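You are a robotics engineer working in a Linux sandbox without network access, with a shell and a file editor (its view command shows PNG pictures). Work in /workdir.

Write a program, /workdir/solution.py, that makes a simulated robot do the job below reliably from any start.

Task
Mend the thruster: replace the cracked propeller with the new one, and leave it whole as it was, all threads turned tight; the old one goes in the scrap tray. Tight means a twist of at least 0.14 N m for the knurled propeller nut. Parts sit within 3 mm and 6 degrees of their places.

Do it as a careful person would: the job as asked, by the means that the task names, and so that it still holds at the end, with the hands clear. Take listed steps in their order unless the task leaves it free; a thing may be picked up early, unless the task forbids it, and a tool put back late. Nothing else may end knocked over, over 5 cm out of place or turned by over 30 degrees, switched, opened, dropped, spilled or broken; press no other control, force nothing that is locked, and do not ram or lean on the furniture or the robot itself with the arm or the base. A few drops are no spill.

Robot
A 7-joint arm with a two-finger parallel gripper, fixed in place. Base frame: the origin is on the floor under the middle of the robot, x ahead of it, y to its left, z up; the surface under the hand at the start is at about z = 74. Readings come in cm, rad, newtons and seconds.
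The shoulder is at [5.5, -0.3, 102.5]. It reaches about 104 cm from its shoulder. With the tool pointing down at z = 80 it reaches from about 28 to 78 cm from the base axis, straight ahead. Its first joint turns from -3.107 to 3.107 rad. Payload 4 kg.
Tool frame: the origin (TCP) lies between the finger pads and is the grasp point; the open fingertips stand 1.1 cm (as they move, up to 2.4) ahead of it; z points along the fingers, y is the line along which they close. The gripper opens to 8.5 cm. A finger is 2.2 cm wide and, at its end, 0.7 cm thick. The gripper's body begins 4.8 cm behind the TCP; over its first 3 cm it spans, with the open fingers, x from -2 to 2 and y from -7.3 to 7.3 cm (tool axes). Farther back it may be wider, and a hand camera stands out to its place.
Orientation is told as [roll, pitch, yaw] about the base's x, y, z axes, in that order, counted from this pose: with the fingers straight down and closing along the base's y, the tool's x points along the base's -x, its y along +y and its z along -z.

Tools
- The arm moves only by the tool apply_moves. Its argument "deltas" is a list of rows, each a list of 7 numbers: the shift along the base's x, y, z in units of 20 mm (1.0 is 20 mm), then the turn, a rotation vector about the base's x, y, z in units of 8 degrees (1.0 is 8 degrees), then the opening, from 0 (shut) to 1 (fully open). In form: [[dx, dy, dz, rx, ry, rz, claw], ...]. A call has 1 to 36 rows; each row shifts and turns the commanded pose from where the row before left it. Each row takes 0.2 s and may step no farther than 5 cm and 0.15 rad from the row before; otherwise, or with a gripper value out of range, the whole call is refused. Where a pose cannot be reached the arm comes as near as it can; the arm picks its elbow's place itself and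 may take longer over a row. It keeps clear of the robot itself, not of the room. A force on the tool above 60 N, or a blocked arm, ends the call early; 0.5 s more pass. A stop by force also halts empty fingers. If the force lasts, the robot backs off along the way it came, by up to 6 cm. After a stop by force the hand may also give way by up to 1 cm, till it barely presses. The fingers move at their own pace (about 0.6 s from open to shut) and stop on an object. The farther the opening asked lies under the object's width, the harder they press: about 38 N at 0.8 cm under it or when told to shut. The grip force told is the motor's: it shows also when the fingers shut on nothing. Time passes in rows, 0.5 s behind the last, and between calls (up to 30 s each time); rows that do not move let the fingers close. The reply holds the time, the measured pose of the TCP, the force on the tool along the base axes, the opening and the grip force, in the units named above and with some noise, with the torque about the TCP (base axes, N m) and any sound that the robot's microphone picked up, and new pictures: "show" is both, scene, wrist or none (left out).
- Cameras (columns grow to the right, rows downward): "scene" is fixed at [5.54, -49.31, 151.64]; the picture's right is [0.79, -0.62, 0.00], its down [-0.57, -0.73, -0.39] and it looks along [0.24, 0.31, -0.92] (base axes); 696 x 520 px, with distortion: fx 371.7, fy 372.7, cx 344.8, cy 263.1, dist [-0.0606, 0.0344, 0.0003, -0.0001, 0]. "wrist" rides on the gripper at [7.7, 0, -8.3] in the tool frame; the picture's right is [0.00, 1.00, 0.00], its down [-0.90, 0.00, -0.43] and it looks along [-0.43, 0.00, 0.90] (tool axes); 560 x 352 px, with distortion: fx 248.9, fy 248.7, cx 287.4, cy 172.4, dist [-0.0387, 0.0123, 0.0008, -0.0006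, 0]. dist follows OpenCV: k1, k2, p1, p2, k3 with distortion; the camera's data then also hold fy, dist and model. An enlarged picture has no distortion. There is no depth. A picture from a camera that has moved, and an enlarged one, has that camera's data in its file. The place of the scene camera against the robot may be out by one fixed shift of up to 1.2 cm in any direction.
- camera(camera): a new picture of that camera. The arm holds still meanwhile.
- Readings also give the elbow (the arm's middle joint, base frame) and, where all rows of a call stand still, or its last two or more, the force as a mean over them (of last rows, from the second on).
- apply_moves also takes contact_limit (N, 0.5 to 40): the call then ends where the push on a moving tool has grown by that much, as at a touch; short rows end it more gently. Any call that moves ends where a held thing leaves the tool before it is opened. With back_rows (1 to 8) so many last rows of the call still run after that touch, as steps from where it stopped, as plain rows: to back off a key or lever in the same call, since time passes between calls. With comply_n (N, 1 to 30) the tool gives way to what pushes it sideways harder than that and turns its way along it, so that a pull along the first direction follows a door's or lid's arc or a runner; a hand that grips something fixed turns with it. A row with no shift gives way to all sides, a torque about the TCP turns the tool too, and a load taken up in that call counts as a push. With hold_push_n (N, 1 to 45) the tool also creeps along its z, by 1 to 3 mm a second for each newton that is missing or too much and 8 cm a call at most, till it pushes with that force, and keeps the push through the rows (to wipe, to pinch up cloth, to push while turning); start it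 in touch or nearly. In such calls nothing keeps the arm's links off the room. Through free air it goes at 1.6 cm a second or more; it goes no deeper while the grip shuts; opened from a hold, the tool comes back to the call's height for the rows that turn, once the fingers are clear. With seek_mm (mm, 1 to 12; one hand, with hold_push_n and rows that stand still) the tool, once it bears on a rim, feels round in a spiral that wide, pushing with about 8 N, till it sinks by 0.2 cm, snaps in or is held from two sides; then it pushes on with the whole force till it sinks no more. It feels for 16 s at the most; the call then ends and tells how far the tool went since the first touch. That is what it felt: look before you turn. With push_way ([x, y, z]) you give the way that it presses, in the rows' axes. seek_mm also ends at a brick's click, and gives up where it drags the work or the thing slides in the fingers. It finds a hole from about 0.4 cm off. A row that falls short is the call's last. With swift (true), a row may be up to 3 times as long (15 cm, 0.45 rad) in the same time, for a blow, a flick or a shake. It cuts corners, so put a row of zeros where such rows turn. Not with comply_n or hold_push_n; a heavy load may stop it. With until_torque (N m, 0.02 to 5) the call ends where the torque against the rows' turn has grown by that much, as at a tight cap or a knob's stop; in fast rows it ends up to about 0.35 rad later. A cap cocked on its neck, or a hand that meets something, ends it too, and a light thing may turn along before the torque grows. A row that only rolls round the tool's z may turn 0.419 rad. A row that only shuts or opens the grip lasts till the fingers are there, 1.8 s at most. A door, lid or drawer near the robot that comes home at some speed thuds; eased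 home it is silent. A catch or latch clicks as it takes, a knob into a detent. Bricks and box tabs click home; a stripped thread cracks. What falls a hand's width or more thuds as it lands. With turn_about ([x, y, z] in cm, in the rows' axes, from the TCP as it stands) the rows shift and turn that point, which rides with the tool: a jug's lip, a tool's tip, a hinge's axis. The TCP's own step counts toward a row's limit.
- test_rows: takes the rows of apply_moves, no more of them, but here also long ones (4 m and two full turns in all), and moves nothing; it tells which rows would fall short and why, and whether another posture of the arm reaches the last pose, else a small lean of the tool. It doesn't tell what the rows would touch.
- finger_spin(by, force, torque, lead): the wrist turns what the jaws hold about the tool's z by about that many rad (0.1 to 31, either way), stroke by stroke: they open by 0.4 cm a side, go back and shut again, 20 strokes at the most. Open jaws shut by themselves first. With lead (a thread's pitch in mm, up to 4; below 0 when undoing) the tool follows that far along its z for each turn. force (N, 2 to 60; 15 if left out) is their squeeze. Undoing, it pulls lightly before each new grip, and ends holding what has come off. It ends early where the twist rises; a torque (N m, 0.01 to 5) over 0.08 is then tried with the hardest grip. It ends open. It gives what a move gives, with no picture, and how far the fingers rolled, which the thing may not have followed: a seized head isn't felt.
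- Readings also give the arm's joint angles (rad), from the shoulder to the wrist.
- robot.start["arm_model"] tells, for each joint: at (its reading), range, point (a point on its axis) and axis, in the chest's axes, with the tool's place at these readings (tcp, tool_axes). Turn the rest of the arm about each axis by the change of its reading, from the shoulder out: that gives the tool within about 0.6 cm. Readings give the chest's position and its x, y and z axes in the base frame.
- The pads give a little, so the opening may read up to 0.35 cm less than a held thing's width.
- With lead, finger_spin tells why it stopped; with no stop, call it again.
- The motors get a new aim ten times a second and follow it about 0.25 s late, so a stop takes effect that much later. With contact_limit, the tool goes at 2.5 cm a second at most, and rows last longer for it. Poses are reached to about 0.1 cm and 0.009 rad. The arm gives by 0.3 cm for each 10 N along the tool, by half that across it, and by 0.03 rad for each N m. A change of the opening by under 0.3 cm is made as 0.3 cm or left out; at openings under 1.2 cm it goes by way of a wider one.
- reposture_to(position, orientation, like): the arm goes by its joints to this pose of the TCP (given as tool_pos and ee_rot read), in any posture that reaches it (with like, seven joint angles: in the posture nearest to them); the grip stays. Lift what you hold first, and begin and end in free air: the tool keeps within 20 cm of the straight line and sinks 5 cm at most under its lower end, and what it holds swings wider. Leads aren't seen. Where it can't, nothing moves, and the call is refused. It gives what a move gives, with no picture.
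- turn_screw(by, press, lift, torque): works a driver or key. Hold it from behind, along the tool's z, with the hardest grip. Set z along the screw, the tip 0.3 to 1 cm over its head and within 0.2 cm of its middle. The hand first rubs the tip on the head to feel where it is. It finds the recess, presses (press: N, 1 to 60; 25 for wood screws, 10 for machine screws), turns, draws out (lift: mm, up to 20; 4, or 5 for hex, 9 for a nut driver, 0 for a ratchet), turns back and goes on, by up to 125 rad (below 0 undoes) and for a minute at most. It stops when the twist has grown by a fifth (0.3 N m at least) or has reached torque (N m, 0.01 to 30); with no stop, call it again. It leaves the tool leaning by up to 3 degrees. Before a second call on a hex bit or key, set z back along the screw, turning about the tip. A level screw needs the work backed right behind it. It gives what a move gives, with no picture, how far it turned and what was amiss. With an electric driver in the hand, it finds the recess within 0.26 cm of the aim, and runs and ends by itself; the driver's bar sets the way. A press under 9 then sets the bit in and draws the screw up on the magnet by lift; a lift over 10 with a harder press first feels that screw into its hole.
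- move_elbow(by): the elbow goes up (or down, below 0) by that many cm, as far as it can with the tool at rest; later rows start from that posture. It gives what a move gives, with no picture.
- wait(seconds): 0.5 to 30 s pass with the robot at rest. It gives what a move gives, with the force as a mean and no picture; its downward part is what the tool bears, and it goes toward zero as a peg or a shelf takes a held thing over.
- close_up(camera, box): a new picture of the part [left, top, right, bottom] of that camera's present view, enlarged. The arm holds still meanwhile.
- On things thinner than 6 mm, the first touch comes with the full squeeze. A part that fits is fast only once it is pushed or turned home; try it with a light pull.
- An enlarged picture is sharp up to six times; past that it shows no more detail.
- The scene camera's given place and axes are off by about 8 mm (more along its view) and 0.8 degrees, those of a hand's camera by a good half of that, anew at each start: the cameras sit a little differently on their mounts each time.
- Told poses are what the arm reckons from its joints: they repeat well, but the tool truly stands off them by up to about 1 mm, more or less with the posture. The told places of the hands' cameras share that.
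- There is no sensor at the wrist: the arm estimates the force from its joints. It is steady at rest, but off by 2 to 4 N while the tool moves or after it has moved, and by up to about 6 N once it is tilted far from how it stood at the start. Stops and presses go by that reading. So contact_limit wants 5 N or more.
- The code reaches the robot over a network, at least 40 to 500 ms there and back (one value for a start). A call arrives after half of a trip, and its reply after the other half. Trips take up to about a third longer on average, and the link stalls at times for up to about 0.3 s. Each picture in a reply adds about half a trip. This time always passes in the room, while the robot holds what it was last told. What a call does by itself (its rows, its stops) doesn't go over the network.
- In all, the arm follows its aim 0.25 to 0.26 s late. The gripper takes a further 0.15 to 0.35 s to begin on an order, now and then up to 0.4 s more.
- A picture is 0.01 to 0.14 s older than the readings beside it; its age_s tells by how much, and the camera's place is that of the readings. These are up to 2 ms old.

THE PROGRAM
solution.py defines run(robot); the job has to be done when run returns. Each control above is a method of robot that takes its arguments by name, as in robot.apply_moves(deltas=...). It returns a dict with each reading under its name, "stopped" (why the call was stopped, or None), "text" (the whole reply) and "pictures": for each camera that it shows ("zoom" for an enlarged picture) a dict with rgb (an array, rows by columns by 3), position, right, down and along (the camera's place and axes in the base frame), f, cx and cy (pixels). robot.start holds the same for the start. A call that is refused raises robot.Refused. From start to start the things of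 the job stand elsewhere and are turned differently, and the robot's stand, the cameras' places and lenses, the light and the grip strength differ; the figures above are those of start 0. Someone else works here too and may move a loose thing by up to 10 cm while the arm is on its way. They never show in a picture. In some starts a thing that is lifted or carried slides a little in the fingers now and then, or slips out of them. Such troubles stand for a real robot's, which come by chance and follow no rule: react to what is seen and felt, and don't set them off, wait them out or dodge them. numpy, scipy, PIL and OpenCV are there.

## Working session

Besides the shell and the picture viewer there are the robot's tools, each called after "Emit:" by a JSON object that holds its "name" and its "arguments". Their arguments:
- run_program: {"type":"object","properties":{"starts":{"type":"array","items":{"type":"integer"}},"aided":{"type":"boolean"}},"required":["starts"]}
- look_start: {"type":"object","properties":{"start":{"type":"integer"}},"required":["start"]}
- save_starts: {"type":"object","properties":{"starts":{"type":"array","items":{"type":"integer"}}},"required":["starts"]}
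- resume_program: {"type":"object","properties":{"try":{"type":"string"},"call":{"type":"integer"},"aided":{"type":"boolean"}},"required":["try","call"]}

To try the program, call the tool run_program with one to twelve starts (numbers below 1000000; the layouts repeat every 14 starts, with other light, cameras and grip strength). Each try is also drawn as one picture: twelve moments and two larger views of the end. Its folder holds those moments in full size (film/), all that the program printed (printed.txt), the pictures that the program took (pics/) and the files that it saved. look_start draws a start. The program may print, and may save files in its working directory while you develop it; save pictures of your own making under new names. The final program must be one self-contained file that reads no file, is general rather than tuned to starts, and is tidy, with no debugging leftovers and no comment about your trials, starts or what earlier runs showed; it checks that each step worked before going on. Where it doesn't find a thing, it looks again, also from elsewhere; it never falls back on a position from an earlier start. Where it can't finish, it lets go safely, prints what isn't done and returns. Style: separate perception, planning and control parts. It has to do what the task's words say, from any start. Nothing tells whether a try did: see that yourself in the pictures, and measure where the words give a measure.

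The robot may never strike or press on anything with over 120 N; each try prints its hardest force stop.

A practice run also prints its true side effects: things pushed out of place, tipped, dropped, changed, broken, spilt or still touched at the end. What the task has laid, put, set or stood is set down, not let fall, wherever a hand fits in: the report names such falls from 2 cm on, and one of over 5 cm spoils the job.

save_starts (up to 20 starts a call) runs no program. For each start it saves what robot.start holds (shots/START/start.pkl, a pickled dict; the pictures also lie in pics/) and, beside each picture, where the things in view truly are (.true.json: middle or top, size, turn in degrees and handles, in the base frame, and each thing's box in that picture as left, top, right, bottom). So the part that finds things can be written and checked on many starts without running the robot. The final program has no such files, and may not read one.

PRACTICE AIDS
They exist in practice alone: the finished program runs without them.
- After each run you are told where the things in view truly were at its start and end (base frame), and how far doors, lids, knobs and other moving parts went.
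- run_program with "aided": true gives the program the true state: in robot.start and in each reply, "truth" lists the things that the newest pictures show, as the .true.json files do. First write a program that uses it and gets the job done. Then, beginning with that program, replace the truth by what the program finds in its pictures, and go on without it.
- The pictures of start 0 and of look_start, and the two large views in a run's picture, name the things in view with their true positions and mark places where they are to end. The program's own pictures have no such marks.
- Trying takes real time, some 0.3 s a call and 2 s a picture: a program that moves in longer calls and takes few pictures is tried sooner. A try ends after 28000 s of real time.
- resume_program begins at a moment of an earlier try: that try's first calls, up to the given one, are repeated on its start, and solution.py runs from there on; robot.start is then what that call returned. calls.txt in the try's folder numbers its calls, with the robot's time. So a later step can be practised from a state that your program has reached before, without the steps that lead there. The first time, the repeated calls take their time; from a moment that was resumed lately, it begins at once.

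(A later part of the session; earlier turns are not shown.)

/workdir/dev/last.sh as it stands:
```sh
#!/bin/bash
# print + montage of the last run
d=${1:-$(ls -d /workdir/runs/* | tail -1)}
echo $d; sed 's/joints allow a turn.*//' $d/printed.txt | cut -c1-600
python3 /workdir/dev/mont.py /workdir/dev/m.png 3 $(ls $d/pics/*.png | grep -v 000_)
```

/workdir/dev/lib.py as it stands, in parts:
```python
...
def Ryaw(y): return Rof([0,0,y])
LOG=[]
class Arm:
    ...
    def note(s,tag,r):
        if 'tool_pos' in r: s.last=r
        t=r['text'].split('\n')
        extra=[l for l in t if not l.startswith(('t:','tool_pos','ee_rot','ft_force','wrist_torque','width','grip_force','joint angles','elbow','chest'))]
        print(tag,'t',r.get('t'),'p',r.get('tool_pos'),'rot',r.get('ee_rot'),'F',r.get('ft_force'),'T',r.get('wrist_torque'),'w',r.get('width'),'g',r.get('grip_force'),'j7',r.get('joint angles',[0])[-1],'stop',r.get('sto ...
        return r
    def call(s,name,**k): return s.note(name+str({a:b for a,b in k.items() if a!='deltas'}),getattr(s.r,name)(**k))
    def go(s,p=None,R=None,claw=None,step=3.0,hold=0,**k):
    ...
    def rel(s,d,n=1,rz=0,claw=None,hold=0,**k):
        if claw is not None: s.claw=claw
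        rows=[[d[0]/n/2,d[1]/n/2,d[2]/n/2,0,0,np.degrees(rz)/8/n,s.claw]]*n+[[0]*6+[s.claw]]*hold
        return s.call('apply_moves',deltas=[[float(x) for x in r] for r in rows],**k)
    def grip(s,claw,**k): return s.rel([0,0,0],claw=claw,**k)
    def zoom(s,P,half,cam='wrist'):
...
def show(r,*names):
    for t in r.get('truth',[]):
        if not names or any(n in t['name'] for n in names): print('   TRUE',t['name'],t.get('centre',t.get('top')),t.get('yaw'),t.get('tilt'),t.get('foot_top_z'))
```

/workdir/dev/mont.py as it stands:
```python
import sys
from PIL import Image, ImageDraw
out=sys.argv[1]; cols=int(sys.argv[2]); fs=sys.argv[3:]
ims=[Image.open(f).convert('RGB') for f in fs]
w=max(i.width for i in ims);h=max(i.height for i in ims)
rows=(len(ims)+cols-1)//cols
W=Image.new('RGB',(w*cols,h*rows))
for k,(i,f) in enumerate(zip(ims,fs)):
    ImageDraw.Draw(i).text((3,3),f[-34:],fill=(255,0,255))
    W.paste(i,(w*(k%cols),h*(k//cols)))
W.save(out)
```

Emit:
{"name": "resume_program", "arguments": {"try": "005_start0", "call": 13, "aided": true}}

```text
start 0: the program ran to its end; ended at 52 s after 16 calls; force stops 0; side effects: none; picture: runs/006_start0/film.png
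truly, at the start (base frame, cm): new propeller middle [58.3, -38.7, 74.5], turned -173.0 degrees; knurled propeller nut middle [45.1, -52.2, 83.6], turned -135.0 degrees; yellow spinner cone middle [45.1, -52.2, 85.6], turned -135.0 degrees; cracked propeller middle [45.1, -52.2, 81.5], turned -135.0 degrees; scrap tray top [32.5, -67.6, 74.4], turned -42.0 degrees
truly, at the end (base frame, cm): new propeller middle [58.3, -38.7, 74.5], turned -173.0 degrees; blue clamp washer middle [45.1, -52.2, 82.5], turned -135.0 degrees; knurled propeller nut middle [45.1, -52.2, 83.6], turned 36.0 degrees; yellow spinner cone middle [31.6, -45.9, 75.3], turned -135.0 degrees; cracked propeller middle [45.1, -52.2, 81.5], turned -135.0 degrees; scrap tray top [32.5, -67.6, 74.4], turned -42.0 degrees; scrap tray middle [32.5, -67.6, 75.2], turned -42.0 degrees; thruster leaflet middle [63.1, -71.9, 87.3], turned -135.0 degrees; blue rubber damper middle [20.7, -75.2, 75.3], turned -135.0 degrees; blue rubber damper middle [16.5, -70.9, 75.3], turned -135.0 degrees; orange camera cradle middle [26.0, -83.3, 74.7], turned -129.0 degrees; blue rubber damper middle [16.5, -79.4, 75.3], turned -135.0 degrees; blue rubber damper middle [12.2, -75.2, 75.3], turned -135.0 degrees
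tool changed by as much as was asked; the commanded pose now lies on the row's line, as far along as the tool got | joints allow a turn about the tool's z of: [2.618, -5.236] stopped in row 13: the force on the tool changed by as much as was asked; the commanded pose now lies on the row's line, as far along as the tool got
apply_moves{} t 30.1 p [31.63, -45.87, 76.63] rot [0.003, 0.0, 0.782] F [0.8, -0.4, 0.8] T [0.13, 0.07, 0.34] w 2.01 g 38.0 j7 -1.381 stop None | mean force: [0.71, -0.28, 0.83] joints allow a turn about the tool's z of: [2.618, -5.236]
   TRUE yellow spinner cone [31.6, -45.9, 75.3] -135.0 0 [74.0, 76.7]
apply_moves{} t 31.8 p [31.63, -45.87, 76.62] rot [0.004, 0.0, 0.792] F [0.5, -0.4, 0.6] T [0.04, 0.06, 0.33] w 3.81 g 0.0 j7 -1.374 stop None | mean force: [0.76, -0.36, 0.66] joints allow a turn about the tool's z of: [2.618, -5.236]
apply_moves{} t 33.8 p [31.71, -45.77, 92.01] rot [-0.005, 0.002, 0.782] F [0.9, -0.4, 1.0] T [0.14, 0.09, 0.07] w 3.81 g 0.1 j7 -1.356 stop None | joints allow a turn about the tool's z of: [2.443, -5.061]
apply_moves{} t 35.5 p [45.16, -52.2, 91.92] rot [-0.002, 0.003, 0.782] F [0.8, -0.9, -0.3] T [-0.14, 0.2, 0.17] w 4.28 g 0.0 j7 -1.456 stop None | joints allow a turn about the tool's z of: [1.745, -4.887]
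   TRUE knurled propeller nut [45.1, -52.2, 83.6] -135.0 0 [82.9, 84.2]
   TRUE yellow spinner cone [31.6, -45.9, 75.3] -135.0 0 [74.0, 76.6]
apply_moves{} t 37.8 p [45.12, -52.19, 85.53] rot [0.0, -0.004, 0.789] F [-1.0, -0.6, 1.0] T [-0.04, -0.18, 0.08] w 4.28 g 0.1 j7 -1.459 stop None | joints allow a turn about the tool's z of: [1.745, -4.887]
apply_moves{} t 38.9 p [45.02, -52.26, 85.41] rot [0.0, -0.004, 0.789] F [-0.7, -0.4, 0.9] T [-0.04, 0.01, 0.2] w 4.28 g 0.0 j7 -1.457 stop None | joints allow a turn about the tool's z of: [1.745, -4.887]
   TRUE knurled propeller nut [45.1, -52.2, 83.6] -135.0 0 [82.9, 84.2]
   TRUE yellow spinner cone [31.6, -45.9, 75.3] -135.0 0 [74.0, 76.6]
finger_spin{'by': -3.0, 'force': 30, 'lead': -1.0} t 51.2 p [45.17, -52.13, 85.48] rot [0.0, -0.002, -2.499] F [1.1, -1.0, 0.1] T [0.12, 0.15, 0.08] w 4.17 g 0.1 j7 1.318 stop None | mean force: [1.01, -1.04, -0.03] fingers rolled: -3.002 strokes: 2
   TRUE new propeller [58.3, -38.7, 74.5] -173.0 0 [74.0, 75.1]
   TRUE blue clamp washer [45.1, -52.2, 82.5] -135.0 0 [82.1, 82.9]
   TRUE knurled propeller nut [45.1, -52.2, 83.6] 36.0 0 [83.0, 84.3]
   TRUE cracked propeller [45.1, -52.2, 81.5] -135.0 0 [81.0, 82.1]
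```

```bash
cd /workdir; dev/last.sh
```

```text
/workdir/runs/006_start0
apply_moves{} t 21.6 p [45.07, -52.21, 91.03] rot [-0.005, -0.002, 0.784] F [0.4, 0.0, 0.6] T [0.06, 0.03, -0.03] w 2.01 g 37.5 j7 -1.464 stop None | 
apply_moves{} t 23.7 p [31.71, -45.86, 90.95] rot [0.0, -0.002, 0.782] F [0.0, -0.1, 0.3] T [0.09, -0.02, 0.0] w 2.01 g 37.2 j7 -1.361 stop None | 
apply_moves{} t 25.4 p [31.67, -45.83, 77.45] rot [0.002, 0.0, 0.784] F [0.6, -0.5, 1.0] T [0.21, -0.02, 0.09] w 2.01 g 38.1 j7 -1.381 stop None | 
apply_moves{'contact_limit': 5} t 28.8 p [31.63, -45.86, 76.63] rot [0.003, 0.0, 0.782] F [0.6, -0.2, 1.0] T [0.13, 0.05, 0.33] w 2.01 g 37.2 j7 -1.381 stop stopped in row 13: the force on the tool changed by as much as was asked; the commanded pose now lies on the row's line, as far along as the tool got | 
apply_moves{} t 30.1 p [31.63, -45.87, 76.63] rot [0.003, 0.0, 0.782] F [0.8, -0.4, 0.8] T [0.13, 0.07, 0.34] w 2.01 g 38.0 j7 -1.381 stop None | mean force: [0.71, -0.28, 0.83] 
   TRUE yellow spinner cone [31.6, -45.9, 75.3] -135.0 0 [74.0, 76.7]
apply_moves{} t 31.8 p [31.63, -45.87, 76.62] rot [0.004, 0.0, 0.792] F [0.5, -0.4, 0.6] T [0.04, 0.06, 0.33] w 3.81 g 0.0 j7 -1.374 stop None | mean force: [0.76, -0.36, 0.66] 
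apply_moves{} t 33.8 p [31.71, -45.77, 92.01] rot [-0.005, 0.002, 0.782] F [0.9, -0.4, 1.0] T [0.14, 0.09, 0.07] w 3.81 g 0.1 j7 -1.356 stop None | 
apply_moves{} t 35.5 p [45.16, -52.2, 91.92] rot [-0.002, 0.003, 0.782] F [0.8, -0.9, -0.3] T [-0.14, 0.2, 0.17] w 4.28 g 0.0 j7 -1.456 stop None | 
   TRUE knurled propeller nut [45.1, -52.2, 83.6] -135.0 0 [82.9, 84.2]
   TRUE yellow spinner cone [31.6, -45.9, 75.3] -135.0 0 [74.0, 76.6]
apply_moves{} t 37.8 p [45.12, -52.19, 85.53] rot [0.0, -0.004, 0.789] F [-1.0, -0.6, 1.0] T [-0.04, -0.18, 0.08] w 4.28 g 0.1 j7 -1.459 stop None | 
apply_moves{} t 38.9 p [45.02, -52.26, 85.41] rot [0.0, -0.004, 0.789] F [-0.7, -0.4, 0.9] T [-0.04, 0.01, 0.2] w 4.28 g 0.0 j7 -1.457 stop None | 
   TRUE knurled propeller nut [45.1, -52.2, 83.6] -135.0 0 [82.9, 84.2]
   TRUE yellow spinner cone [31.6, -45.9, 75.3] -135.0 0 [74.0, 76.6]
finger_spin{'by': -3.0, 'force': 30, 'lead': -1.0} t 51.2 p [45.17, -52.13, 85.48] rot [0.0, -0.002, -2.499] F [1.1, -1.0, 0.1] T [0.12, 0.15, 0.08] w 4.17 g 0.1 j7 1.318 stop None | mean force: [1.01, -1.04, -0.03] fingers rolled: -3.002 strokes: 2
   TRUE new propeller [58.3, -38.7, 74.5] -173.0 0 [74.0, 75.1]
   TRUE blue clamp washer [45.1, -52.2, 82.5] -135.0 0 [82.1, 82.9]
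   TRUE knurled propeller nut [45.1, -52.2, 83.6] 36.0 0 [83.0, 84.3]
   TRUE cracked propeller [45.1, -52.2, 81.5] -135.0 0 [81.0, 82.1]
```

View /workdir/dev/m.png

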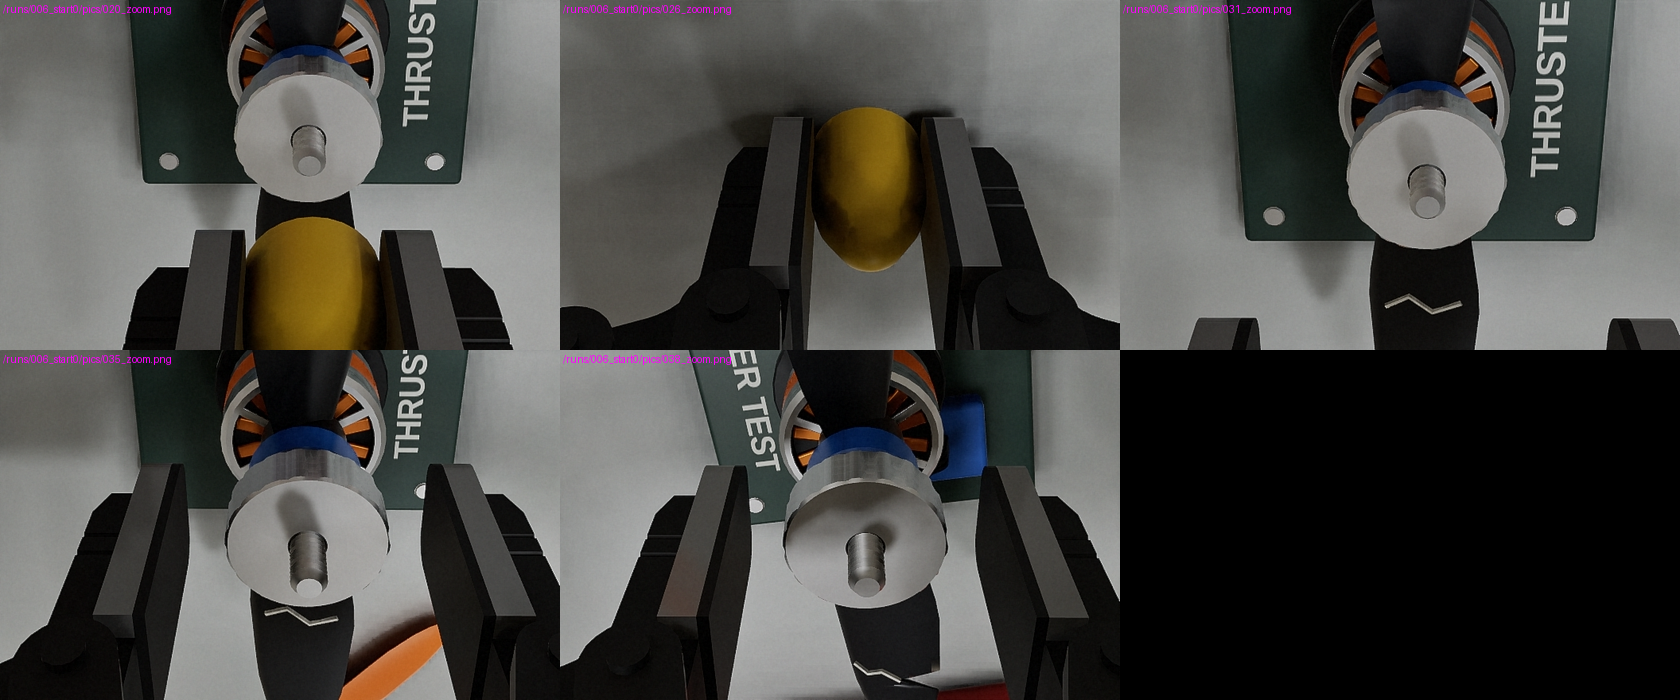

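```bash
cd /workdir; cat > dev/e4.py <<'EOF'
def run(robot):
    a=Arm(robot); a.claw=0.5
    S=np.array([45.1,-52.2,0]); yaw=np.radians(45); R=Ryaw(yaw)
    for i in range(8):
        r=a.call('finger_spin',by=-6.28,force=30,lead=-1.5)
        print(r['text'])
        r2=a.zoom(S+[0,0,84.5],3); show(r2,'cracked','nut','wash')
        if r['grip_force']>5: break
EOF
sed -i "s/' '.join(extra))/' '.join(l for l in extra if not l.startswith('joints allow')))/" dev/lib.py; sed -i "s/sed 's\/joints allow a turn.\*\/\/'/cat/" dev/last.sh
cat dev/lib.py dev/e4.py > solution.py; cat runs/006_start0/calls.txt | tail -5
```

```text
25 37.8 s apply_moves
26 38.9 s apply_moves
27 39.1 s close_up
28 51.2 s finger_spin
29 51.4 s close_up
```

Emit:
{"name": "resume_program", "arguments": {"try": "006_start0", "call": 28, "aided": true}}

```text
start 0: the program ran to its end; ended at 265 s after 12 calls; force stops 0; side effects: thrust nut is still touched; picture: runs/007_start0/film.png
truly, at the start (base frame, cm): new propeller middle [58.3, -38.7, 74.5], turned -173.0 degrees; knurled propeller nut middle [45.1, -52.2, 83.6], turned -135.0 degrees; yellow spinner cone middle [45.1, -52.2, 85.6], turned -135.0 degrees; cracked propeller middle [45.1, -52.2, 81.5], turned -135.0 degrees; scrap tray top [32.5, -67.6, 74.4], turned -42.0 degrees
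truly, at the end (base frame, cm): new propeller middle [58.3, -38.7, 74.5], turned -173.0 degrees; blue clamp washer middle [45.1, -52.2, 82.5], turned -135.0 degrees; knurled propeller nut middle [45.1, -52.2, 84.8], turned -86.0 degrees; yellow spinner cone middle [31.6, -45.9, 75.3], turned -135.0 degrees; cracked propeller middle [45.1, -52.2, 81.5], turned -135.0 degrees; scrap tray top [32.5, -67.6, 74.4], turned -42.0 degrees; scrap tray middle [32.5, -67.6, 75.2], turned -42.0 degrees; thruster leaflet middle [63.1, -71.9, 87.3], turned -135.0 degrees; blue rubber damper middle [20.7, -75.2, 75.3], turned -135.0 degrees; blue rubber damper middle [16.5, -70.9, 75.3], turned -135.0 degrees; orange camera cradle middle [26.0, -83.3, 74.7], turned -129.0 degrees; blue rubber damper middle [16.5, -79.4, 75.3], turned -135.0 degrees; blue rubber damper middle [12.2, -75.2, 75.3], turned -135.0 degrees
ed: -6.283 strokes: 3
t: 205.1
tool_pos: [45.08, -52.14, 86.0]
ee_rot: [0.019, 0.014, -2.506]
ft_force: [1.6, -1.7, -0.1]
mean force: [1.59, -1.7, -0.05]
wrist_torque: [0.14, 0.11, 0.12]
width: 4.17
grip_force: 0.0
joint angles: [-1.007, 0.977, -0.183, 0.906, 0.145, 1.251, 1.496]
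elbow: [24.19, -29.71, 126.09]
chest position: [-0.0, 0.0, 102.49]
chest axes: [[1.0, 0.0, 0.0], [0.0, 1.0, 0.0], [0.0, 0.0, 1.0]]
fingers rolled: -6.283
strokes: 3
   TRUE blue clamp washer [45.1, -52.2, 82.5] -135.0 0 [82.1, 82.9]
   TRUE knurled propeller nut [45.1, -52.2, 84.0] 32.0 0 [83.4, 84.7]
   TRUE cracked propeller [45.1, -52.2, 81.5] -135.0 0 [81.0, 82.1]
finger_spin{'by': -6.28, 'force': 30, 'lead': -1.5} t 243.2 p [45.06, -52.2, 86.08] rot [0.012, 0.017, -2.506] F [0.1, -0.9, 0.9] T [0.19, -0.06, 0.09] w 4.17 g 0.1 j7 1.506 stop None | mean force: [0.09, -0.95, 1.04] fingers rolled: -6.283 strokes: 3
t: 243.2
tool_pos: [45.06, -52.2, 86.08]
ee_rot: [0.012, 0.017, -2.506]
ft_force: [0.1, -0.9, 0.9]
mean force: [0.09, -0.95, 1.04]
wrist_torque: [0.19, -0.06, 0.09]
width: 4.17
grip_force: 0.1
joint angles: [-1.0, 0.981, -0.166, 0.89, 0.127, 1.265, 1.506]
elbow: [24.41, -29.71, 126.0]
chest position: [-0.0, 0.0, 102.49]
chest axes: [[1.0, 0.0, 0.0], [0.0, 1.0, 0.0], [0.0, 0.0, 1.0]]
fingers rolled: -6.283
strokes: 3
   TRUE blue clamp washer [45.1, -52.2, 82.5] -135.0 0 [82.1, 82.9]
   TRUE knurled propeller nut [45.1, -52.2, 84.1] 27.0 0 [83.5, 84.8]
   TRUE cracked propeller [45.1, -52.2, 81.5] -135.0 0 [81.0, 82.1]
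finger_spin{'by': -6.28, 'force': 30, 'lead': -1.5} t 264.3 p [45.07, -52.27, 86.67] rot [0.019, -0.007, -1.11] F [0.1, -1.2, 0.1] T [0.32, -0.14, -0.01] w 2.6 g 38.1 j7 2.787 stop it has come off its thread and is still held | fingers rolled: -4.538 strokes: 2 stopped: it has come off its thread and is still held
t: 264.3
tool_pos: [45.07, -52.27, 86.67]
ee_rot: [0.019, -0.007, -1.11]
ft_force: [0.1, -1.2, 0.1]
wrist_torque: [0.32, -0.14, -0.01]
width: 2.6
grip_force: 38.1
joint angles: [-1.098, 1.012, -0.443, 0.867, 0.368, 1.312, 2.787]
elbow: [21.71, -31.91, 125.0]
chest position: [-0.0, 0.0, 102.49]
chest axes: [[1.0, 0.0, 0.0], [0.0, 1.0, 0.0], [0.0, 0.0, 1.0]]
fingers rolled: -4.538
strokes: 2
stopped: it has come off its thread and is still held
   TRUE blue clamp washer [45.1, -52.2, 82.5] -135.0 0 [82.1, 82.9]
   TRUE knurled propeller nut [45.1, -52.2, 84.8] -86.0 1 [84.1, 85.5]
   TRUE cracked propeller [45.1, -52.2, 81.5] -135.0 0 [81.0, 82.1]
```

```bash
cd /workdir; dev/last.sh | grep -v -E "^(t:|tool_pos|ee_rot|ft_force|wrist_t|width|grip_f|joint|elbow|chest|mean force)"
```

```text
/workdir/runs/007_start0
finger_spin{'by': -6.28, 'force': 30, 'lead': -1.5} t 89.5 p [45.09, -52.18, 85.61] rot [0.005, -0.002, -2.503] F [0.2, -0.6, 0.7] T [0.1, 0.01, 0.16] w 4.17 g 0.0 j7 1.401 stop None | mean force: [0.24, -0.32, 0.51] fingers rolled: -6.283 strokes: 4
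fingers rolled: -6.283
strokes: 4
   TRUE blue clamp washer [45.1, -52.2, 82.5] -135.0 0 [82.1, 82.9]
   TRUE knurled propeller nut [45.1, -52.2, 83.7] 36.0 0 [83.1, 84.4]
   TRUE cracked propeller [45.1, -52.2, 81.5] -135.0 0 [81.0, 82.1]
finger_spin{'by': -6.28, 'force': 30, 'lead': -1.5} t 127.6 p [45.07, -52.18, 85.75] rot [0.014, 0.0, -2.508] F [0.6, -1.1, 0.6] T [0.14, -0.09, 0.27] w 4.2 g 0.3 j7 1.445 stop None | mean force: [0.44, -1.14, 0.53] fingers rolled: -6.283 strokes: 3
fingers rolled: -6.283
strokes: 3
   TRUE blue clamp washer [45.1, -52.2, 82.5] -135.0 0 [82.1, 82.9]
   TRUE knurled propeller nut [45.1, -52.2, 83.8] 35.0 0 [83.2, 84.5]
   TRUE cracked propeller [45.1, -52.2, 81.5] -135.0 0 [81.0, 82.1]
finger_spin{'by': -6.28, 'force': 30, 'lead': -1.5} t 166.7 p [45.1, -52.16, 85.87] rot [0.021, 0.009, -2.504] F [0.3, -0.6, 0.1] T [0.18, 0.0, 0.04] w 4.2 g 0.0 j7 1.477 stop None | mean force: [0.26, -0.57, 0.12] fingers rolled: -6.283 strokes: 3
fingers rolled: -6.283
strokes: 3
   TRUE blue clamp washer [45.1, -52.2, 82.5] -135.0 0 [82.1, 82.9]
   TRUE knurled propeller nut [45.1, -52.2, 83.9] 34.0 0 [83.3, 84.6]
   TRUE cracked propeller [45.1, -52.2, 81.5] -135.0 0 [81.0, 82.1]
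finger_spin{'by': -6.28, 'force': 30, 'lead': -1.5} t 205.1 p [45.08, -52.14, 86.0] rot [0.019, 0.014, -2.506] F [1.6, -1.7, -0.1] T [0.14, 0.11, 0.12] w 4.17 g 0.0 j7 1.496 stop None | mean force: [1.59, -1.7, -0.05] fingers rolled: -6.283 strokes: 3
fingers rolled: -6.283
strokes: 3
   TRUE blue clamp washer [45.1, -52.2, 82.5] -135.0 0 [82.1, 82.9]
   TRUE knurled propeller nut [45.1, -52.2, 84.0] 32.0 0 [83.4, 84.7]
   TRUE cracked propeller [45.1, -52.2, 81.5] -135.0 0 [81.0, 82.1]
finger_spin{'by': -6.28, 'force': 30, 'lead': -1.5} t 243.2 p [45.06, -52.2, 86.08] rot [0.012, 0.017, -2.506] F [0.1, -0.9, 0.9] T [0.19, -0.06, 0.09] w 4.17 g 0.1 j7 1.506 stop None | mean force: [0.09, -0.95, 1.04] fingers rolled: -6.283 strokes: 3
fingers rolled: -6.283
strokes: 3
   TRUE blue clamp washer [45.1, -52.2, 82.5] -135.0 0 [82.1, 82.9]
   TRUE knurled propeller nut [45.1, -52.2, 84.1] 27.0 0 [83.5, 84.8]
   TRUE cracked propeller [45.1, -52.2, 81.5] -135.0 0 [81.0, 82.1]
finger_spin{'by': -6.28, 'force': 30, 'lead': -1.5} t 264.3 p [45.07, -52.27, 86.67] rot [0.019, -0.007, -1.11] F [0.1, -1.2, 0.1] T [0.32, -0.14, -0.01] w 2.6 g 38.1 j7 2.787 stop it has come off its thread and is still held | fingers rolled: -4.538 strokes: 2 stopped: it has come off its thread and is still held
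fingers rolled: -4.538
strokes: 2
stopped: it has come off its thread and is still held
   TRUE blue clamp washer [45.1, -52.2, 82.5] -135.0 0 [82.1, 82.9]
   TRUE knurled propeller nut [45.1, -52.2, 84.8] -86.0 1 [84.1, 85.5]
   TRUE cracked propeller [45.1, -52.2, 81.5] -135.0 0 [81.0, 82.1]
```

View /workdir/dev/m.png

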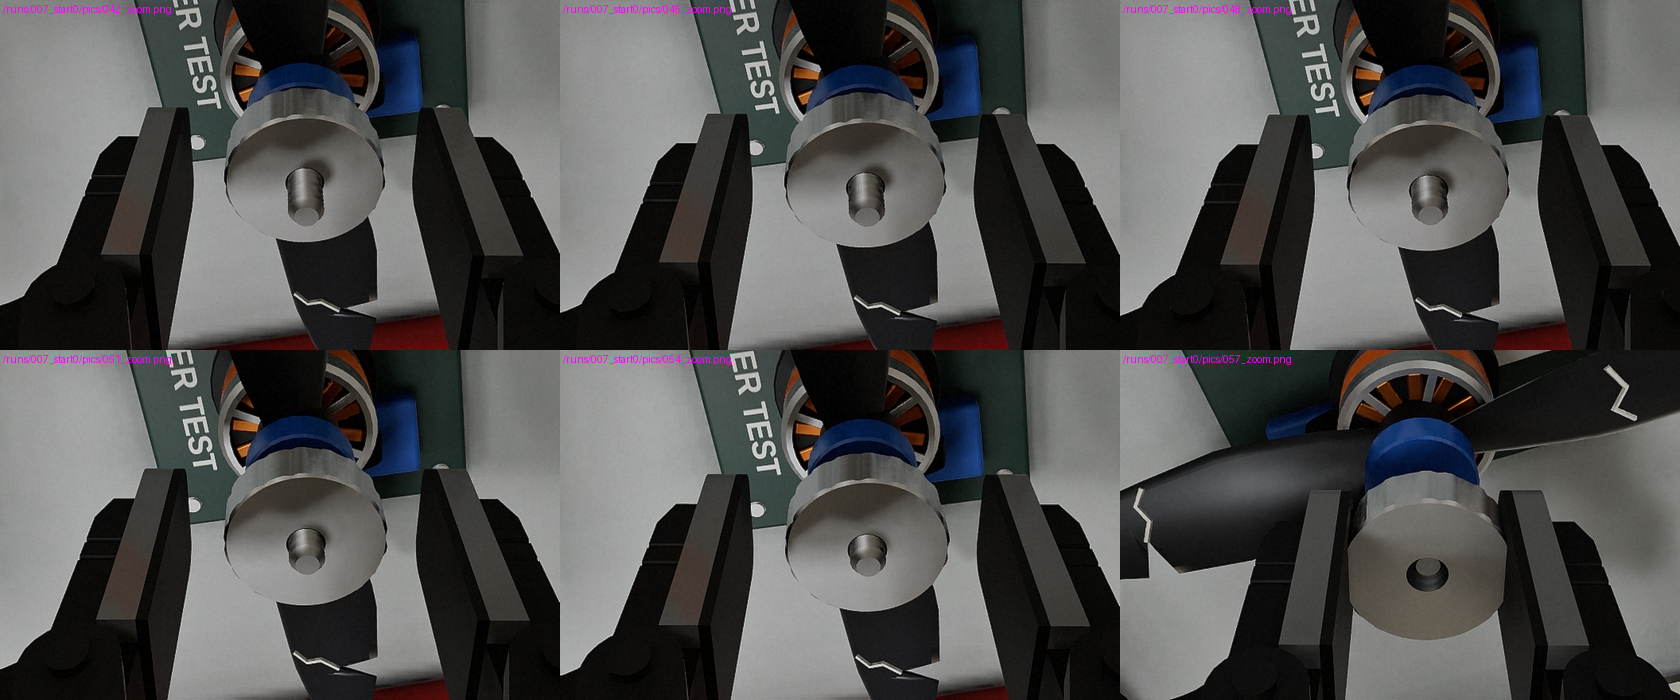

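```bash
cd /workdir; cat > dev/e5.py <<'EOF'
def put(a,P,z0,R,claw,tag):
    a.go(P+[0,0,90],R)
    a.go(P+[0,0,z0+0.8],R)
    a.go(P+[0,0,z0-0.6],R,step=0.1,contact_limit=5)
    r=a.zoom(P+[0,0,74.5],3); show(r,tag)
    a.grip(claw)
    a.go(P+[0,0,82],R)
    r=a.zoom(P+[0,0,74.5],3); show(r,tag)
    a.go(P+[0,0,90],R)
def run(robot):
    a=Arm(robot); a.claw=0.
    S=np.array([45.1,-52.2,0]); yaw=np.radians(45); R=Ryaw(yaw)
    n=np.array([-.7071,.7071,0]); t=np.array([.7071,.7071,0])
    a.rel([0,0,3.5],n=5)
    a.go(S+[0,0,90],Ryaw(-2.3)); a.go(S+[0,0,90],Ryaw(-3.9)); a.go(S+[0,0,90],R)
    a.zoom(S+[0,0,86],3)
    put(a,S+14*n+0*t,76.5,R,0.5,'nut')
    a.go(S+[0,0,90],R,claw=0.42)
    r=a.zoom(S+[0,0,84],3)
    a.go(S+[0,0,84.65],R,step=1.5,hold=1);a.go(S+[0,0,84.65],R,step=1.5,hold=1)
    a.grip(0)
    r=a.zoom(S+[0,0,83],3); show(r,'wash','crack')
    a.rel([0,0,5],n=10)
    r=a.zoom(S+[0,0,86],3); show(r,'wash','crack')
    put(a,S+14*n+5*t,76.5,R,0.42,'wash')
    a.go(S+[0,0,90],R,claw=0.42)
    r=a.zoom(S+[0,0,83],3)
    a.go(S+[0,0,83.6],R,step=1.5,hold=1);a.go(S+[0,0,83.6],R,step=1.5,hold=1)
    r=a.zoom(S+[0,0,82],3)
    a.grip(0)
    r=a.zoom(S+[0,0,82],3); show(r,'crack')
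    a.rel([0,0,6],n=12,show='wrist')
    r=a.zoom(S+[0,0,86],3); show(r,'crack')
    T=np.array([32.5,-67.6,0]); RT=Ryaw(np.radians(138))
    a.go(T+[0,0,90],RT,show='wrist')
    a.go(T+[0,0,78],RT)
    r=a.go(T+[0,0,76],RT,step=0.1,contact_limit=5,show='wrist'); show(r,'crack')
    a.grip(0.35)
    r=a.go(T+[0,0,90],RT,show='wrist'); show(r,'crack')
    a.go(S+[0,0,91],R,claw=1)
    r=a.zoom(S+[0,0,83],3)
    N=np.array([58.3,-38.7,0]); RN=Ryaw(np.radians(7))
    a.go(N+[0,0,91],RN,claw=0.45,show='wrist')
    a.go(N+[0,0,82],RN,show='wrist')
    r=a.zoom(N+[0,0,75],3)
    a.go(N+[0,0,76.55],RN,step=1.5,hold=1);a.go(N+[0,0,76.55],RN,step=1.5,hold=1)
    r=a.zoom(N+[0,0,75],3)
    a.grip(0)
    r=a.zoom(N+[0,0,75],3); show(r,'new')
    a.go(N+[0,0,90],RN)
    a.go(S+[0,0,90],R,show='wrist')
    r=a.zoom(S+[0,0,87],3); show(r,'new')
    pickle.dump(LOG,open('log.pkl','wb'))
EOF
cat dev/lib.py dev/e5.py > solution.py; cat runs/007_start0/calls.txt | tail -3
```

```text
38 243.4 s close_up
39 264.3 s finger_spin
40 264.5 s close_up
```

Emit:
{"name": "resume_program", "arguments": {"try": "007_start0", "call": 39, "aided": true}}

```text
start 0: the program ran to its end; ended at 352 s after 56 calls; force stops 0; side effects: thrust new is still touched; picture: runs/008_start0/film.png
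truly, at the start (base frame, cm): new propeller middle [58.3, -38.7, 74.5], turned -173.0 degrees; knurled propeller nut middle [45.1, -52.2, 83.6], turned -135.0 degrees; yellow spinner cone middle [45.1, -52.2, 85.6], turned -135.0 degrees; cracked propeller middle [45.1, -52.2, 81.5], turned -135.0 degrees; scrap tray top [32.5, -67.6, 74.4], turned -42.0 degrees
truly, at the end (base frame, cm): new propeller middle [45.1, -52.2, 87.9], turned -135.0 degrees; blue clamp washer middle [38.7, -38.8, 74.4], turned -135.0 degrees; knurled propeller nut middle [35.1, -42.3, 74.6], turned 24.0 degrees; yellow spinner cone middle [31.6, -45.9, 75.3], turned -135.0 degrees; cracked propeller middle [32.5, -67.7, 74.9], turned -42.0 degrees; scrap tray top [32.5, -67.6, 74.4], turned -42.0 degrees; scrap tray middle [32.5, -67.6, 75.2], turned -42.0 degrees; thruster leaflet middle [63.1, -71.9, 87.3], turned -135.0 degrees; blue rubber damper middle [20.7, -75.2, 75.3], turned -135.0 degrees; blue rubber damper middle [16.5, -70.9, 75.3], turned -135.0 degrees; orange camera cradle middle [26.0, -83.3, 74.7], turned -129.0 degrees; blue rubber damper middle [16.5, -79.4, 75.3], turned -135.0 degrees; blue rubber damper middle [12.2, -75.2, 75.3], turned -135.0 degrees
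truly, parts that move: teal mailer right inner wall turns from 90 (shut) to 0 (open) degrees: 0 at the start, 0 to 0 on the way, 0 at the end
g 37.8 j7 0.513 stop None | 
apply_moves{'contact_limit': 5, 'show': 'wrist'} t 330.1 p [32.51, -67.69, 76.96] rot [0.0, 0.002, 2.405] F [-0.4, -1.7, 1.4] T [0.33, 0.0, 0.2] w 1.8 g 37.4 j7 0.504 stop stopped in row 16: the force on the tool changed by as much as was asked; the commanded pose now lies on the row's line, as far along as the tool got | stopped in row 16: the force on the tool changed by as much as was asked; the commanded pose now lies on the row's line, as far along as the tool got
   TRUE cracked propeller [32.5, -67.7, 75.0] -42.0 1 [74.4, 75.5]
apply_moves{} t 331.5 p [32.51, -67.69, 76.95] rot [0.0, 0.002, 2.405] F [-0.2, -1.8, 0.9] T [0.32, 0.05, 0.21] w 2.99 g 0.1 j7 0.504 stop None | mean force: [-0.27, -1.73, 1.04]
apply_moves{'show': 'wrist'} t 334.8 p [32.47, -67.38, 85.61] rot [0.007, 0.005, 2.405] F [-0.2, -1.0, 0.9] T [0.4, -0.07, 0.0] w 2.99 g 0.1 j7 0.468 stop None | out of reach, approached as far as the arm can: row 4 (row 4: joint 4 at its end (1 is at the shoulder); short by 1.8 cm and 0.0 rad)
   TRUE cracked propeller [32.5, -67.7, 74.9] -42.0 0 [74.4, 75.5]
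apply_moves{} t 338.3 p [45.05, -52.22, 90.93] rot [-0.005, 0.0, 0.789] F [0.0, 0.0, 0.3] T [-0.06, -0.07, 0.28] w 8.52 g 0.1 j7 -1.176 stop None | 
apply_moves{'show': 'wrist'} t 340.9 p [58.26, -38.7, 91.05] rot [-0.004, 0.0, 0.122] F [0.8, -1.1, 0.4] T [0.2, -0.1, 0.31] w 3.84 g 0.0 j7 -2.098 stop None | 
apply_moves{'show': 'wrist'} t 342.5 p [58.28, -38.74, 82.06] rot [0.005, 0.002, 0.122] F [0.9, -1.4, 0.8] T [0.28, 0.02, 0.01] w 3.84 g 0.1 j7 -2.042 stop None | 
apply_moves{} t 344.7 p [58.3, -38.66, 76.52] rot [0.0, -0.002, 0.12] F [-0.1, -1.3, 1.1] T [0.1, -0.06, 0.28] w 3.84 g 0.1 j7 -2.018 stop None | 
apply_moves{} t 345.8 p [58.3, -38.67, 76.54] rot [0.0, -0.002, 0.12] F [0.0, -1.2, 1.0] T [0.08, -0.05, 0.29] w 3.84 g 0.1 j7 -2.018 stop None | 
apply_moves{} t 347.5 p [58.3, -38.68, 76.53] rot [0.0, -0.002, 0.12] F [-0.1, -1.3, 0.9] T [0.09, -0.07, 0.28] w 1.8 g 37.5 j7 -2.018 stop None | mean force: [0.01, -1.31, 1.08]
   TRUE new propeller [58.3, -38.7, 74.6] -173.0 0 [74.0, 75.1]
apply_moves{} t 349.7 p [58.29, -38.79, 90.07] rot [0.0, 0.002, 0.129] F [0.6, -0.9, 1.1] T [-0.14, 0.18, 0.19] w 1.8 g 38.0 j7 -2.087 stop None | 
apply_moves{'show': 'wrist'} t 351.8 p [45.22, -52.1, 89.9] rot [0.006, -0.003, 0.784] F [1.2, -0.8, -0.7] T [0.08, -0.04, 0.31] w 1.8 g 37.6 j7 -1.182 stop None | 
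   TRUE new propeller [45.1, -52.2, 87.9] -135.0 0 [87.3, 88.5]
```

```bash
cd /workdir; dev/last.sh | sed 's/T \[[^]]*\]//; s/stop None//; s/apply_moves//' | cut -c1-190
```

```text
/workdir/runs/008_start0
{} t 266.0 p [45.06, -52.19, 90.17] rot [0.019, -0.007, -1.11] F [0.1, -0.8, 0.0]  w 2.6 g 37.7 j7 2.8  | 
{} t 268.7 p [45.06, -52.25, 89.99] rot [0.002, 0.004, -2.295] F [0.3, 0.0, 0.3]  w 2.6 g 37.8 j7 1.698  | 
{} t 271.9 p [45.06, -52.24, 90.01] rot [0.0, 0.002, 2.379] F [0.4, 0.1, 0.4]  w 2.6 g 37.8 j7 0.213  | 
{} t 275.2 p [45.06, -52.21, 89.94] rot [0.005, -0.006, 0.782] F [0.0, -1.3, 0.7]  w 2.6 g 38.1 j7 -1.269  | 
{} t 277.2 p [35.22, -42.3, 90.09] rot [-0.005, 0.0, 0.784] F [0.9, -1.2, -0.1]  w 2.6 g 38.1 j7 -1.147  | 
{} t 279.0 p [35.21, -42.39, 77.25] rot [-0.004, 0.002, 0.784] F [0.6, -0.6, 1.2]  w 2.6 g 37.8 j7 -1.065  | 
{'contact_limit': 5} t 281.8 p [35.2, -42.28, 76.5] rot [0.005, 0.002, 0.792] F [1.0, -0.2, 1.8]  w 2.6 g 38.3 j7 -1.059 stop stopped in row 11: the force on the tool changed by as much as w
   TRUE knurled propeller nut [35.1, -42.3, 74.7] 23.0 1 [74.0, 75.3]
{} t 283.4 p [35.2, -42.28, 76.5] rot [0.005, 0.002, 0.792] F [1.3, -0.4, 1.2]  w 4.28 g 0.0 j7 -1.059  | mean force: [1.13, -0.32, 1.24]
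{} t 284.6 p [35.22, -42.27, 82.05] rot [-0.004, 0.002, 0.783] F [1.2, -1.3, 0.8]  w 4.28 g 0.1 j7 -1.093  | 
   TRUE knurled propeller nut [35.1, -42.3, 74.6] 24.0 0 [74.0, 75.3]
{} t 287.0 p [35.18, -42.34, 89.85] rot [0.003, -0.007, 0.782] F [-0.3, -0.8, 0.2]  w 4.28 g 0.0 j7 -1.133  | 
{} t 289.5 p [45.12, -52.15, 90.19] rot [0.002, 0.003, 0.792] F [-0.1, -0.7, 0.7]  w 3.55 g 0.0 j7 -1.257  | 
{} t 291.5 p [45.06, -52.23, 84.62] rot [-0.003, 0.002, 0.782] F [0.0, -0.5, 0.6]  w 3.55 g 0.1 j7 -1.241  | 
{} t 292.6 p [45.12, -52.16, 84.61] rot [-0.003, 0.002, 0.782] F [0.1, -0.4, 0.6]  w 3.55 g 0.1 j7 -1.243  | 
{} t 294.0 p [45.12, -52.17, 84.62] rot [-0.004, 0.002, 0.791] F [0.0, -0.6, 0.5]  w 2.19 g 37.8 j7 -1.234  | mean force: [-0.21, -0.61, 0.44]
   TRUE blue clamp washer [45.1, -52.2, 82.5] -135.0 0 [82.1, 82.9]
   TRUE cracked propeller [45.1, -52.2, 81.5] -135.0 0 [81.0, 82.1]
{} t 297.8 p [45.13, -52.18, 89.62] rot [-0.004, 0.002, 0.791] F [0.2, -0.8, 0.9]  w 2.19 g 37.9 j7 -1.251  | 
   TRUE blue clamp washer [45.1, -52.2, 87.5] -135.0 0 [87.1, 87.9]
   TRUE cracked propeller [45.1, -52.2, 81.5] -135.0 0 [81.0, 82.1]
{} t 299.9 p [38.75, -38.71, 90.02] rot [0.004, 0.0, 0.784] F [1.0, -1.2, 1.4]  w 2.19 g 38.3 j7 -1.23  | 
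{} t 301.6 p [38.73, -38.87, 77.32] rot [0.0, -0.004, 0.784] F [0.6, -1.5, 1.4]  w 2.19 g 37.7 j7 -1.141  | 
{'contact_limit': 5} t 304.6 p [38.74, -38.75, 76.53] rot [0.002, -0.001, 0.785] F [-0.5, -1.3, 1.5]  w 2.19 g 37.7 j7 -1.136 stop stopped in row 12: the force on the tool changed by as much
   TRUE blue clamp washer [38.7, -38.8, 74.4] -135.0 0 [74.0, 74.8]
{} t 306.3 p [38.74, -38.76, 76.54] rot [0.002, -0.001, 0.785] F [-0.4, -1.4, 1.2]  w 3.6 g 0.1 j7 -1.136  | mean force: [-0.4, -1.51, 1.3]
{} t 307.5 p [38.68, -38.8, 82.06] rot [0.0, -0.002, 0.783] F [0.3, -1.0, 0.1]  w 3.6 g 0.2 j7 -1.168  | 
   TRUE blue clamp washer [38.7, -38.8, 74.4] -135.0 0 [74.0, 74.8]
{} t 309.1 p [38.8, -38.69, 89.94] rot [0.0, -0.002, 0.785] F [0.8, -0.7, 0.8]  w 3.55 g 0.0 j7 -1.22  | 
{} t 311.0 p [45.06, -52.27, 89.94] rot [0.0, 0.005, 0.785] F [0.4, -1.4, 0.9]  w 3.6 g 0.2 j7 -1.253  | 
{} t 314.0 p [45.15, -52.19, 83.73] rot [0.0, 0.0, 0.787] F [0.0, -0.5, 0.8]  w 3.6 g 0.0 j7 -1.229  | 
{} t 315.1 p [45.05, -52.18, 83.58] rot [0.0, 0.0, 0.787] F [0.4, -0.3, 0.6]  w 3.6 g 0.1 j7 -1.227  | 
{} t 316.8 p [45.06, -52.17, 83.57] rot [0.0, 0.0, 0.787] F [0.2, -0.3, 0.5]  w 1.8 g 38.0 j7 -1.227  | mean force: [0.27, -0.27, 0.56]
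   TRUE cracked propeller [45.1, -52.2, 81.6] -135.0 1 [81.0, 82.1]
{'show': 'wrist'} t 320.4 p [45.04, -52.24, 89.56] rot [0.0, 0.0, 0.787] F [-0.1, -0.9, 0.1]  w 1.8 g 37.1 j7 -1.248  | 
   TRUE cracked propeller [45.0, -52.2, 87.5] -135.0 1 [87.0, 88.1]
{'show': 'wrist'} t 324.0 p [34.11, -65.52, 89.95] rot [0.0, 0.005, 2.203] F [0.2, -0.7, 0.6]  w 1.8 g 37.9 j7 0.236  | out of reach, approached as far as the arm can: row 11 (row 11: joint 
{} t 326.1 p [32.46, -67.65, 77.96] rot [0.0, 0.002, 2.414] F [0.2, -1.1, 0.3]  w 1.8 g 37.8 j7 0.513  | 
{'contact_limit': 5, 'show': 'wrist'} t 330.1 p [32.51, -67.69, 76.96] rot [0.0, 0.002, 2.405] F [-0.4, -1.7, 1.4]  w 1.8 g 37.4 j7 0.504 stop stopped in row 16: the force on the tool change
   TRUE cracked propeller [32.5, -67.7, 75.0] -42.0 1 [74.4, 75.5]
{} t 331.5 p [32.51, -67.69, 76.95] rot [0.0, 0.002, 2.405] F [-0.2, -1.8, 0.9]  w 2.99 g 0.1 j7 0.504  | mean force: [-0.27, -1.73, 1.04]
{'show': 'wrist'} t 334.8 p [32.47, -67.38, 85.61] rot [0.007, 0.005, 2.405] F [-0.2, -1.0, 0.9]  w 2.99 g 0.1 j7 0.468  | out of reach, approached as far as the arm can: row 4 (row 4: joint
   TRUE cracked propeller [32.5, -67.7, 74.9] -42.0 0 [74.4, 75.5]
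{} t 338.3 p [45.05, -52.22, 90.93] rot [-0.005, 0.0, 0.789] F [0.0, 0.0, 0.3]  w 8.52 g 0.1 j7 -1.176  | 
{'show': 'wrist'} t 340.9 p [58.26, -38.7, 91.05] rot [-0.004, 0.0, 0.122] F [0.8, -1.1, 0.4]  w 3.84 g 0.0 j7 -2.098  | 
{'show': 'wrist'} t 342.5 p [58.28, -38.74, 82.06] rot [0.005, 0.002, 0.122] F [0.9, -1.4, 0.8]  w 3.84 g 0.1 j7 -2.042  | 
{} t 344.7 p [58.3, -38.66, 76.52] rot [0.0, -0.002, 0.12] F [-0.1, -1.3, 1.1]  w 3.84 g 0.1 j7 -2.018  | 
{} t 345.8 p [58.3, -38.67, 76.54] rot [0.0, -0.002, 0.12] F [0.0, -1.2, 1.0]  w 3.84 g 0.1 j7 -2.018  | 
{} t 347.5 p [58.3, -38.68, 76.53] rot [0.0, -0.002, 0.12] F [-0.1, -1.3, 0.9]  w 1.8 g 37.5 j7 -2.018  | mean force: [0.01, -1.31, 1.08]
   TRUE new propeller [58.3, -38.7, 74.6] -173.0 0 [74.0, 75.1]
{} t 349.7 p [58.29, -38.79, 90.07] rot [0.0, 0.002, 0.129] F [0.6, -0.9, 1.1]  w 1.8 g 38.0 j7 -2.087  | 
{'show': 'wrist'} t 351.8 p [45.22, -52.1, 89.9] rot [0.006, -0.003, 0.784] F [1.2, -0.8, -0.7]  w 1.8 g 37.6 j7 -1.182  | 
   TRUE new propeller [45.1, -52.2, 87.9] -135.0 0 [87.3, 88.5]
```

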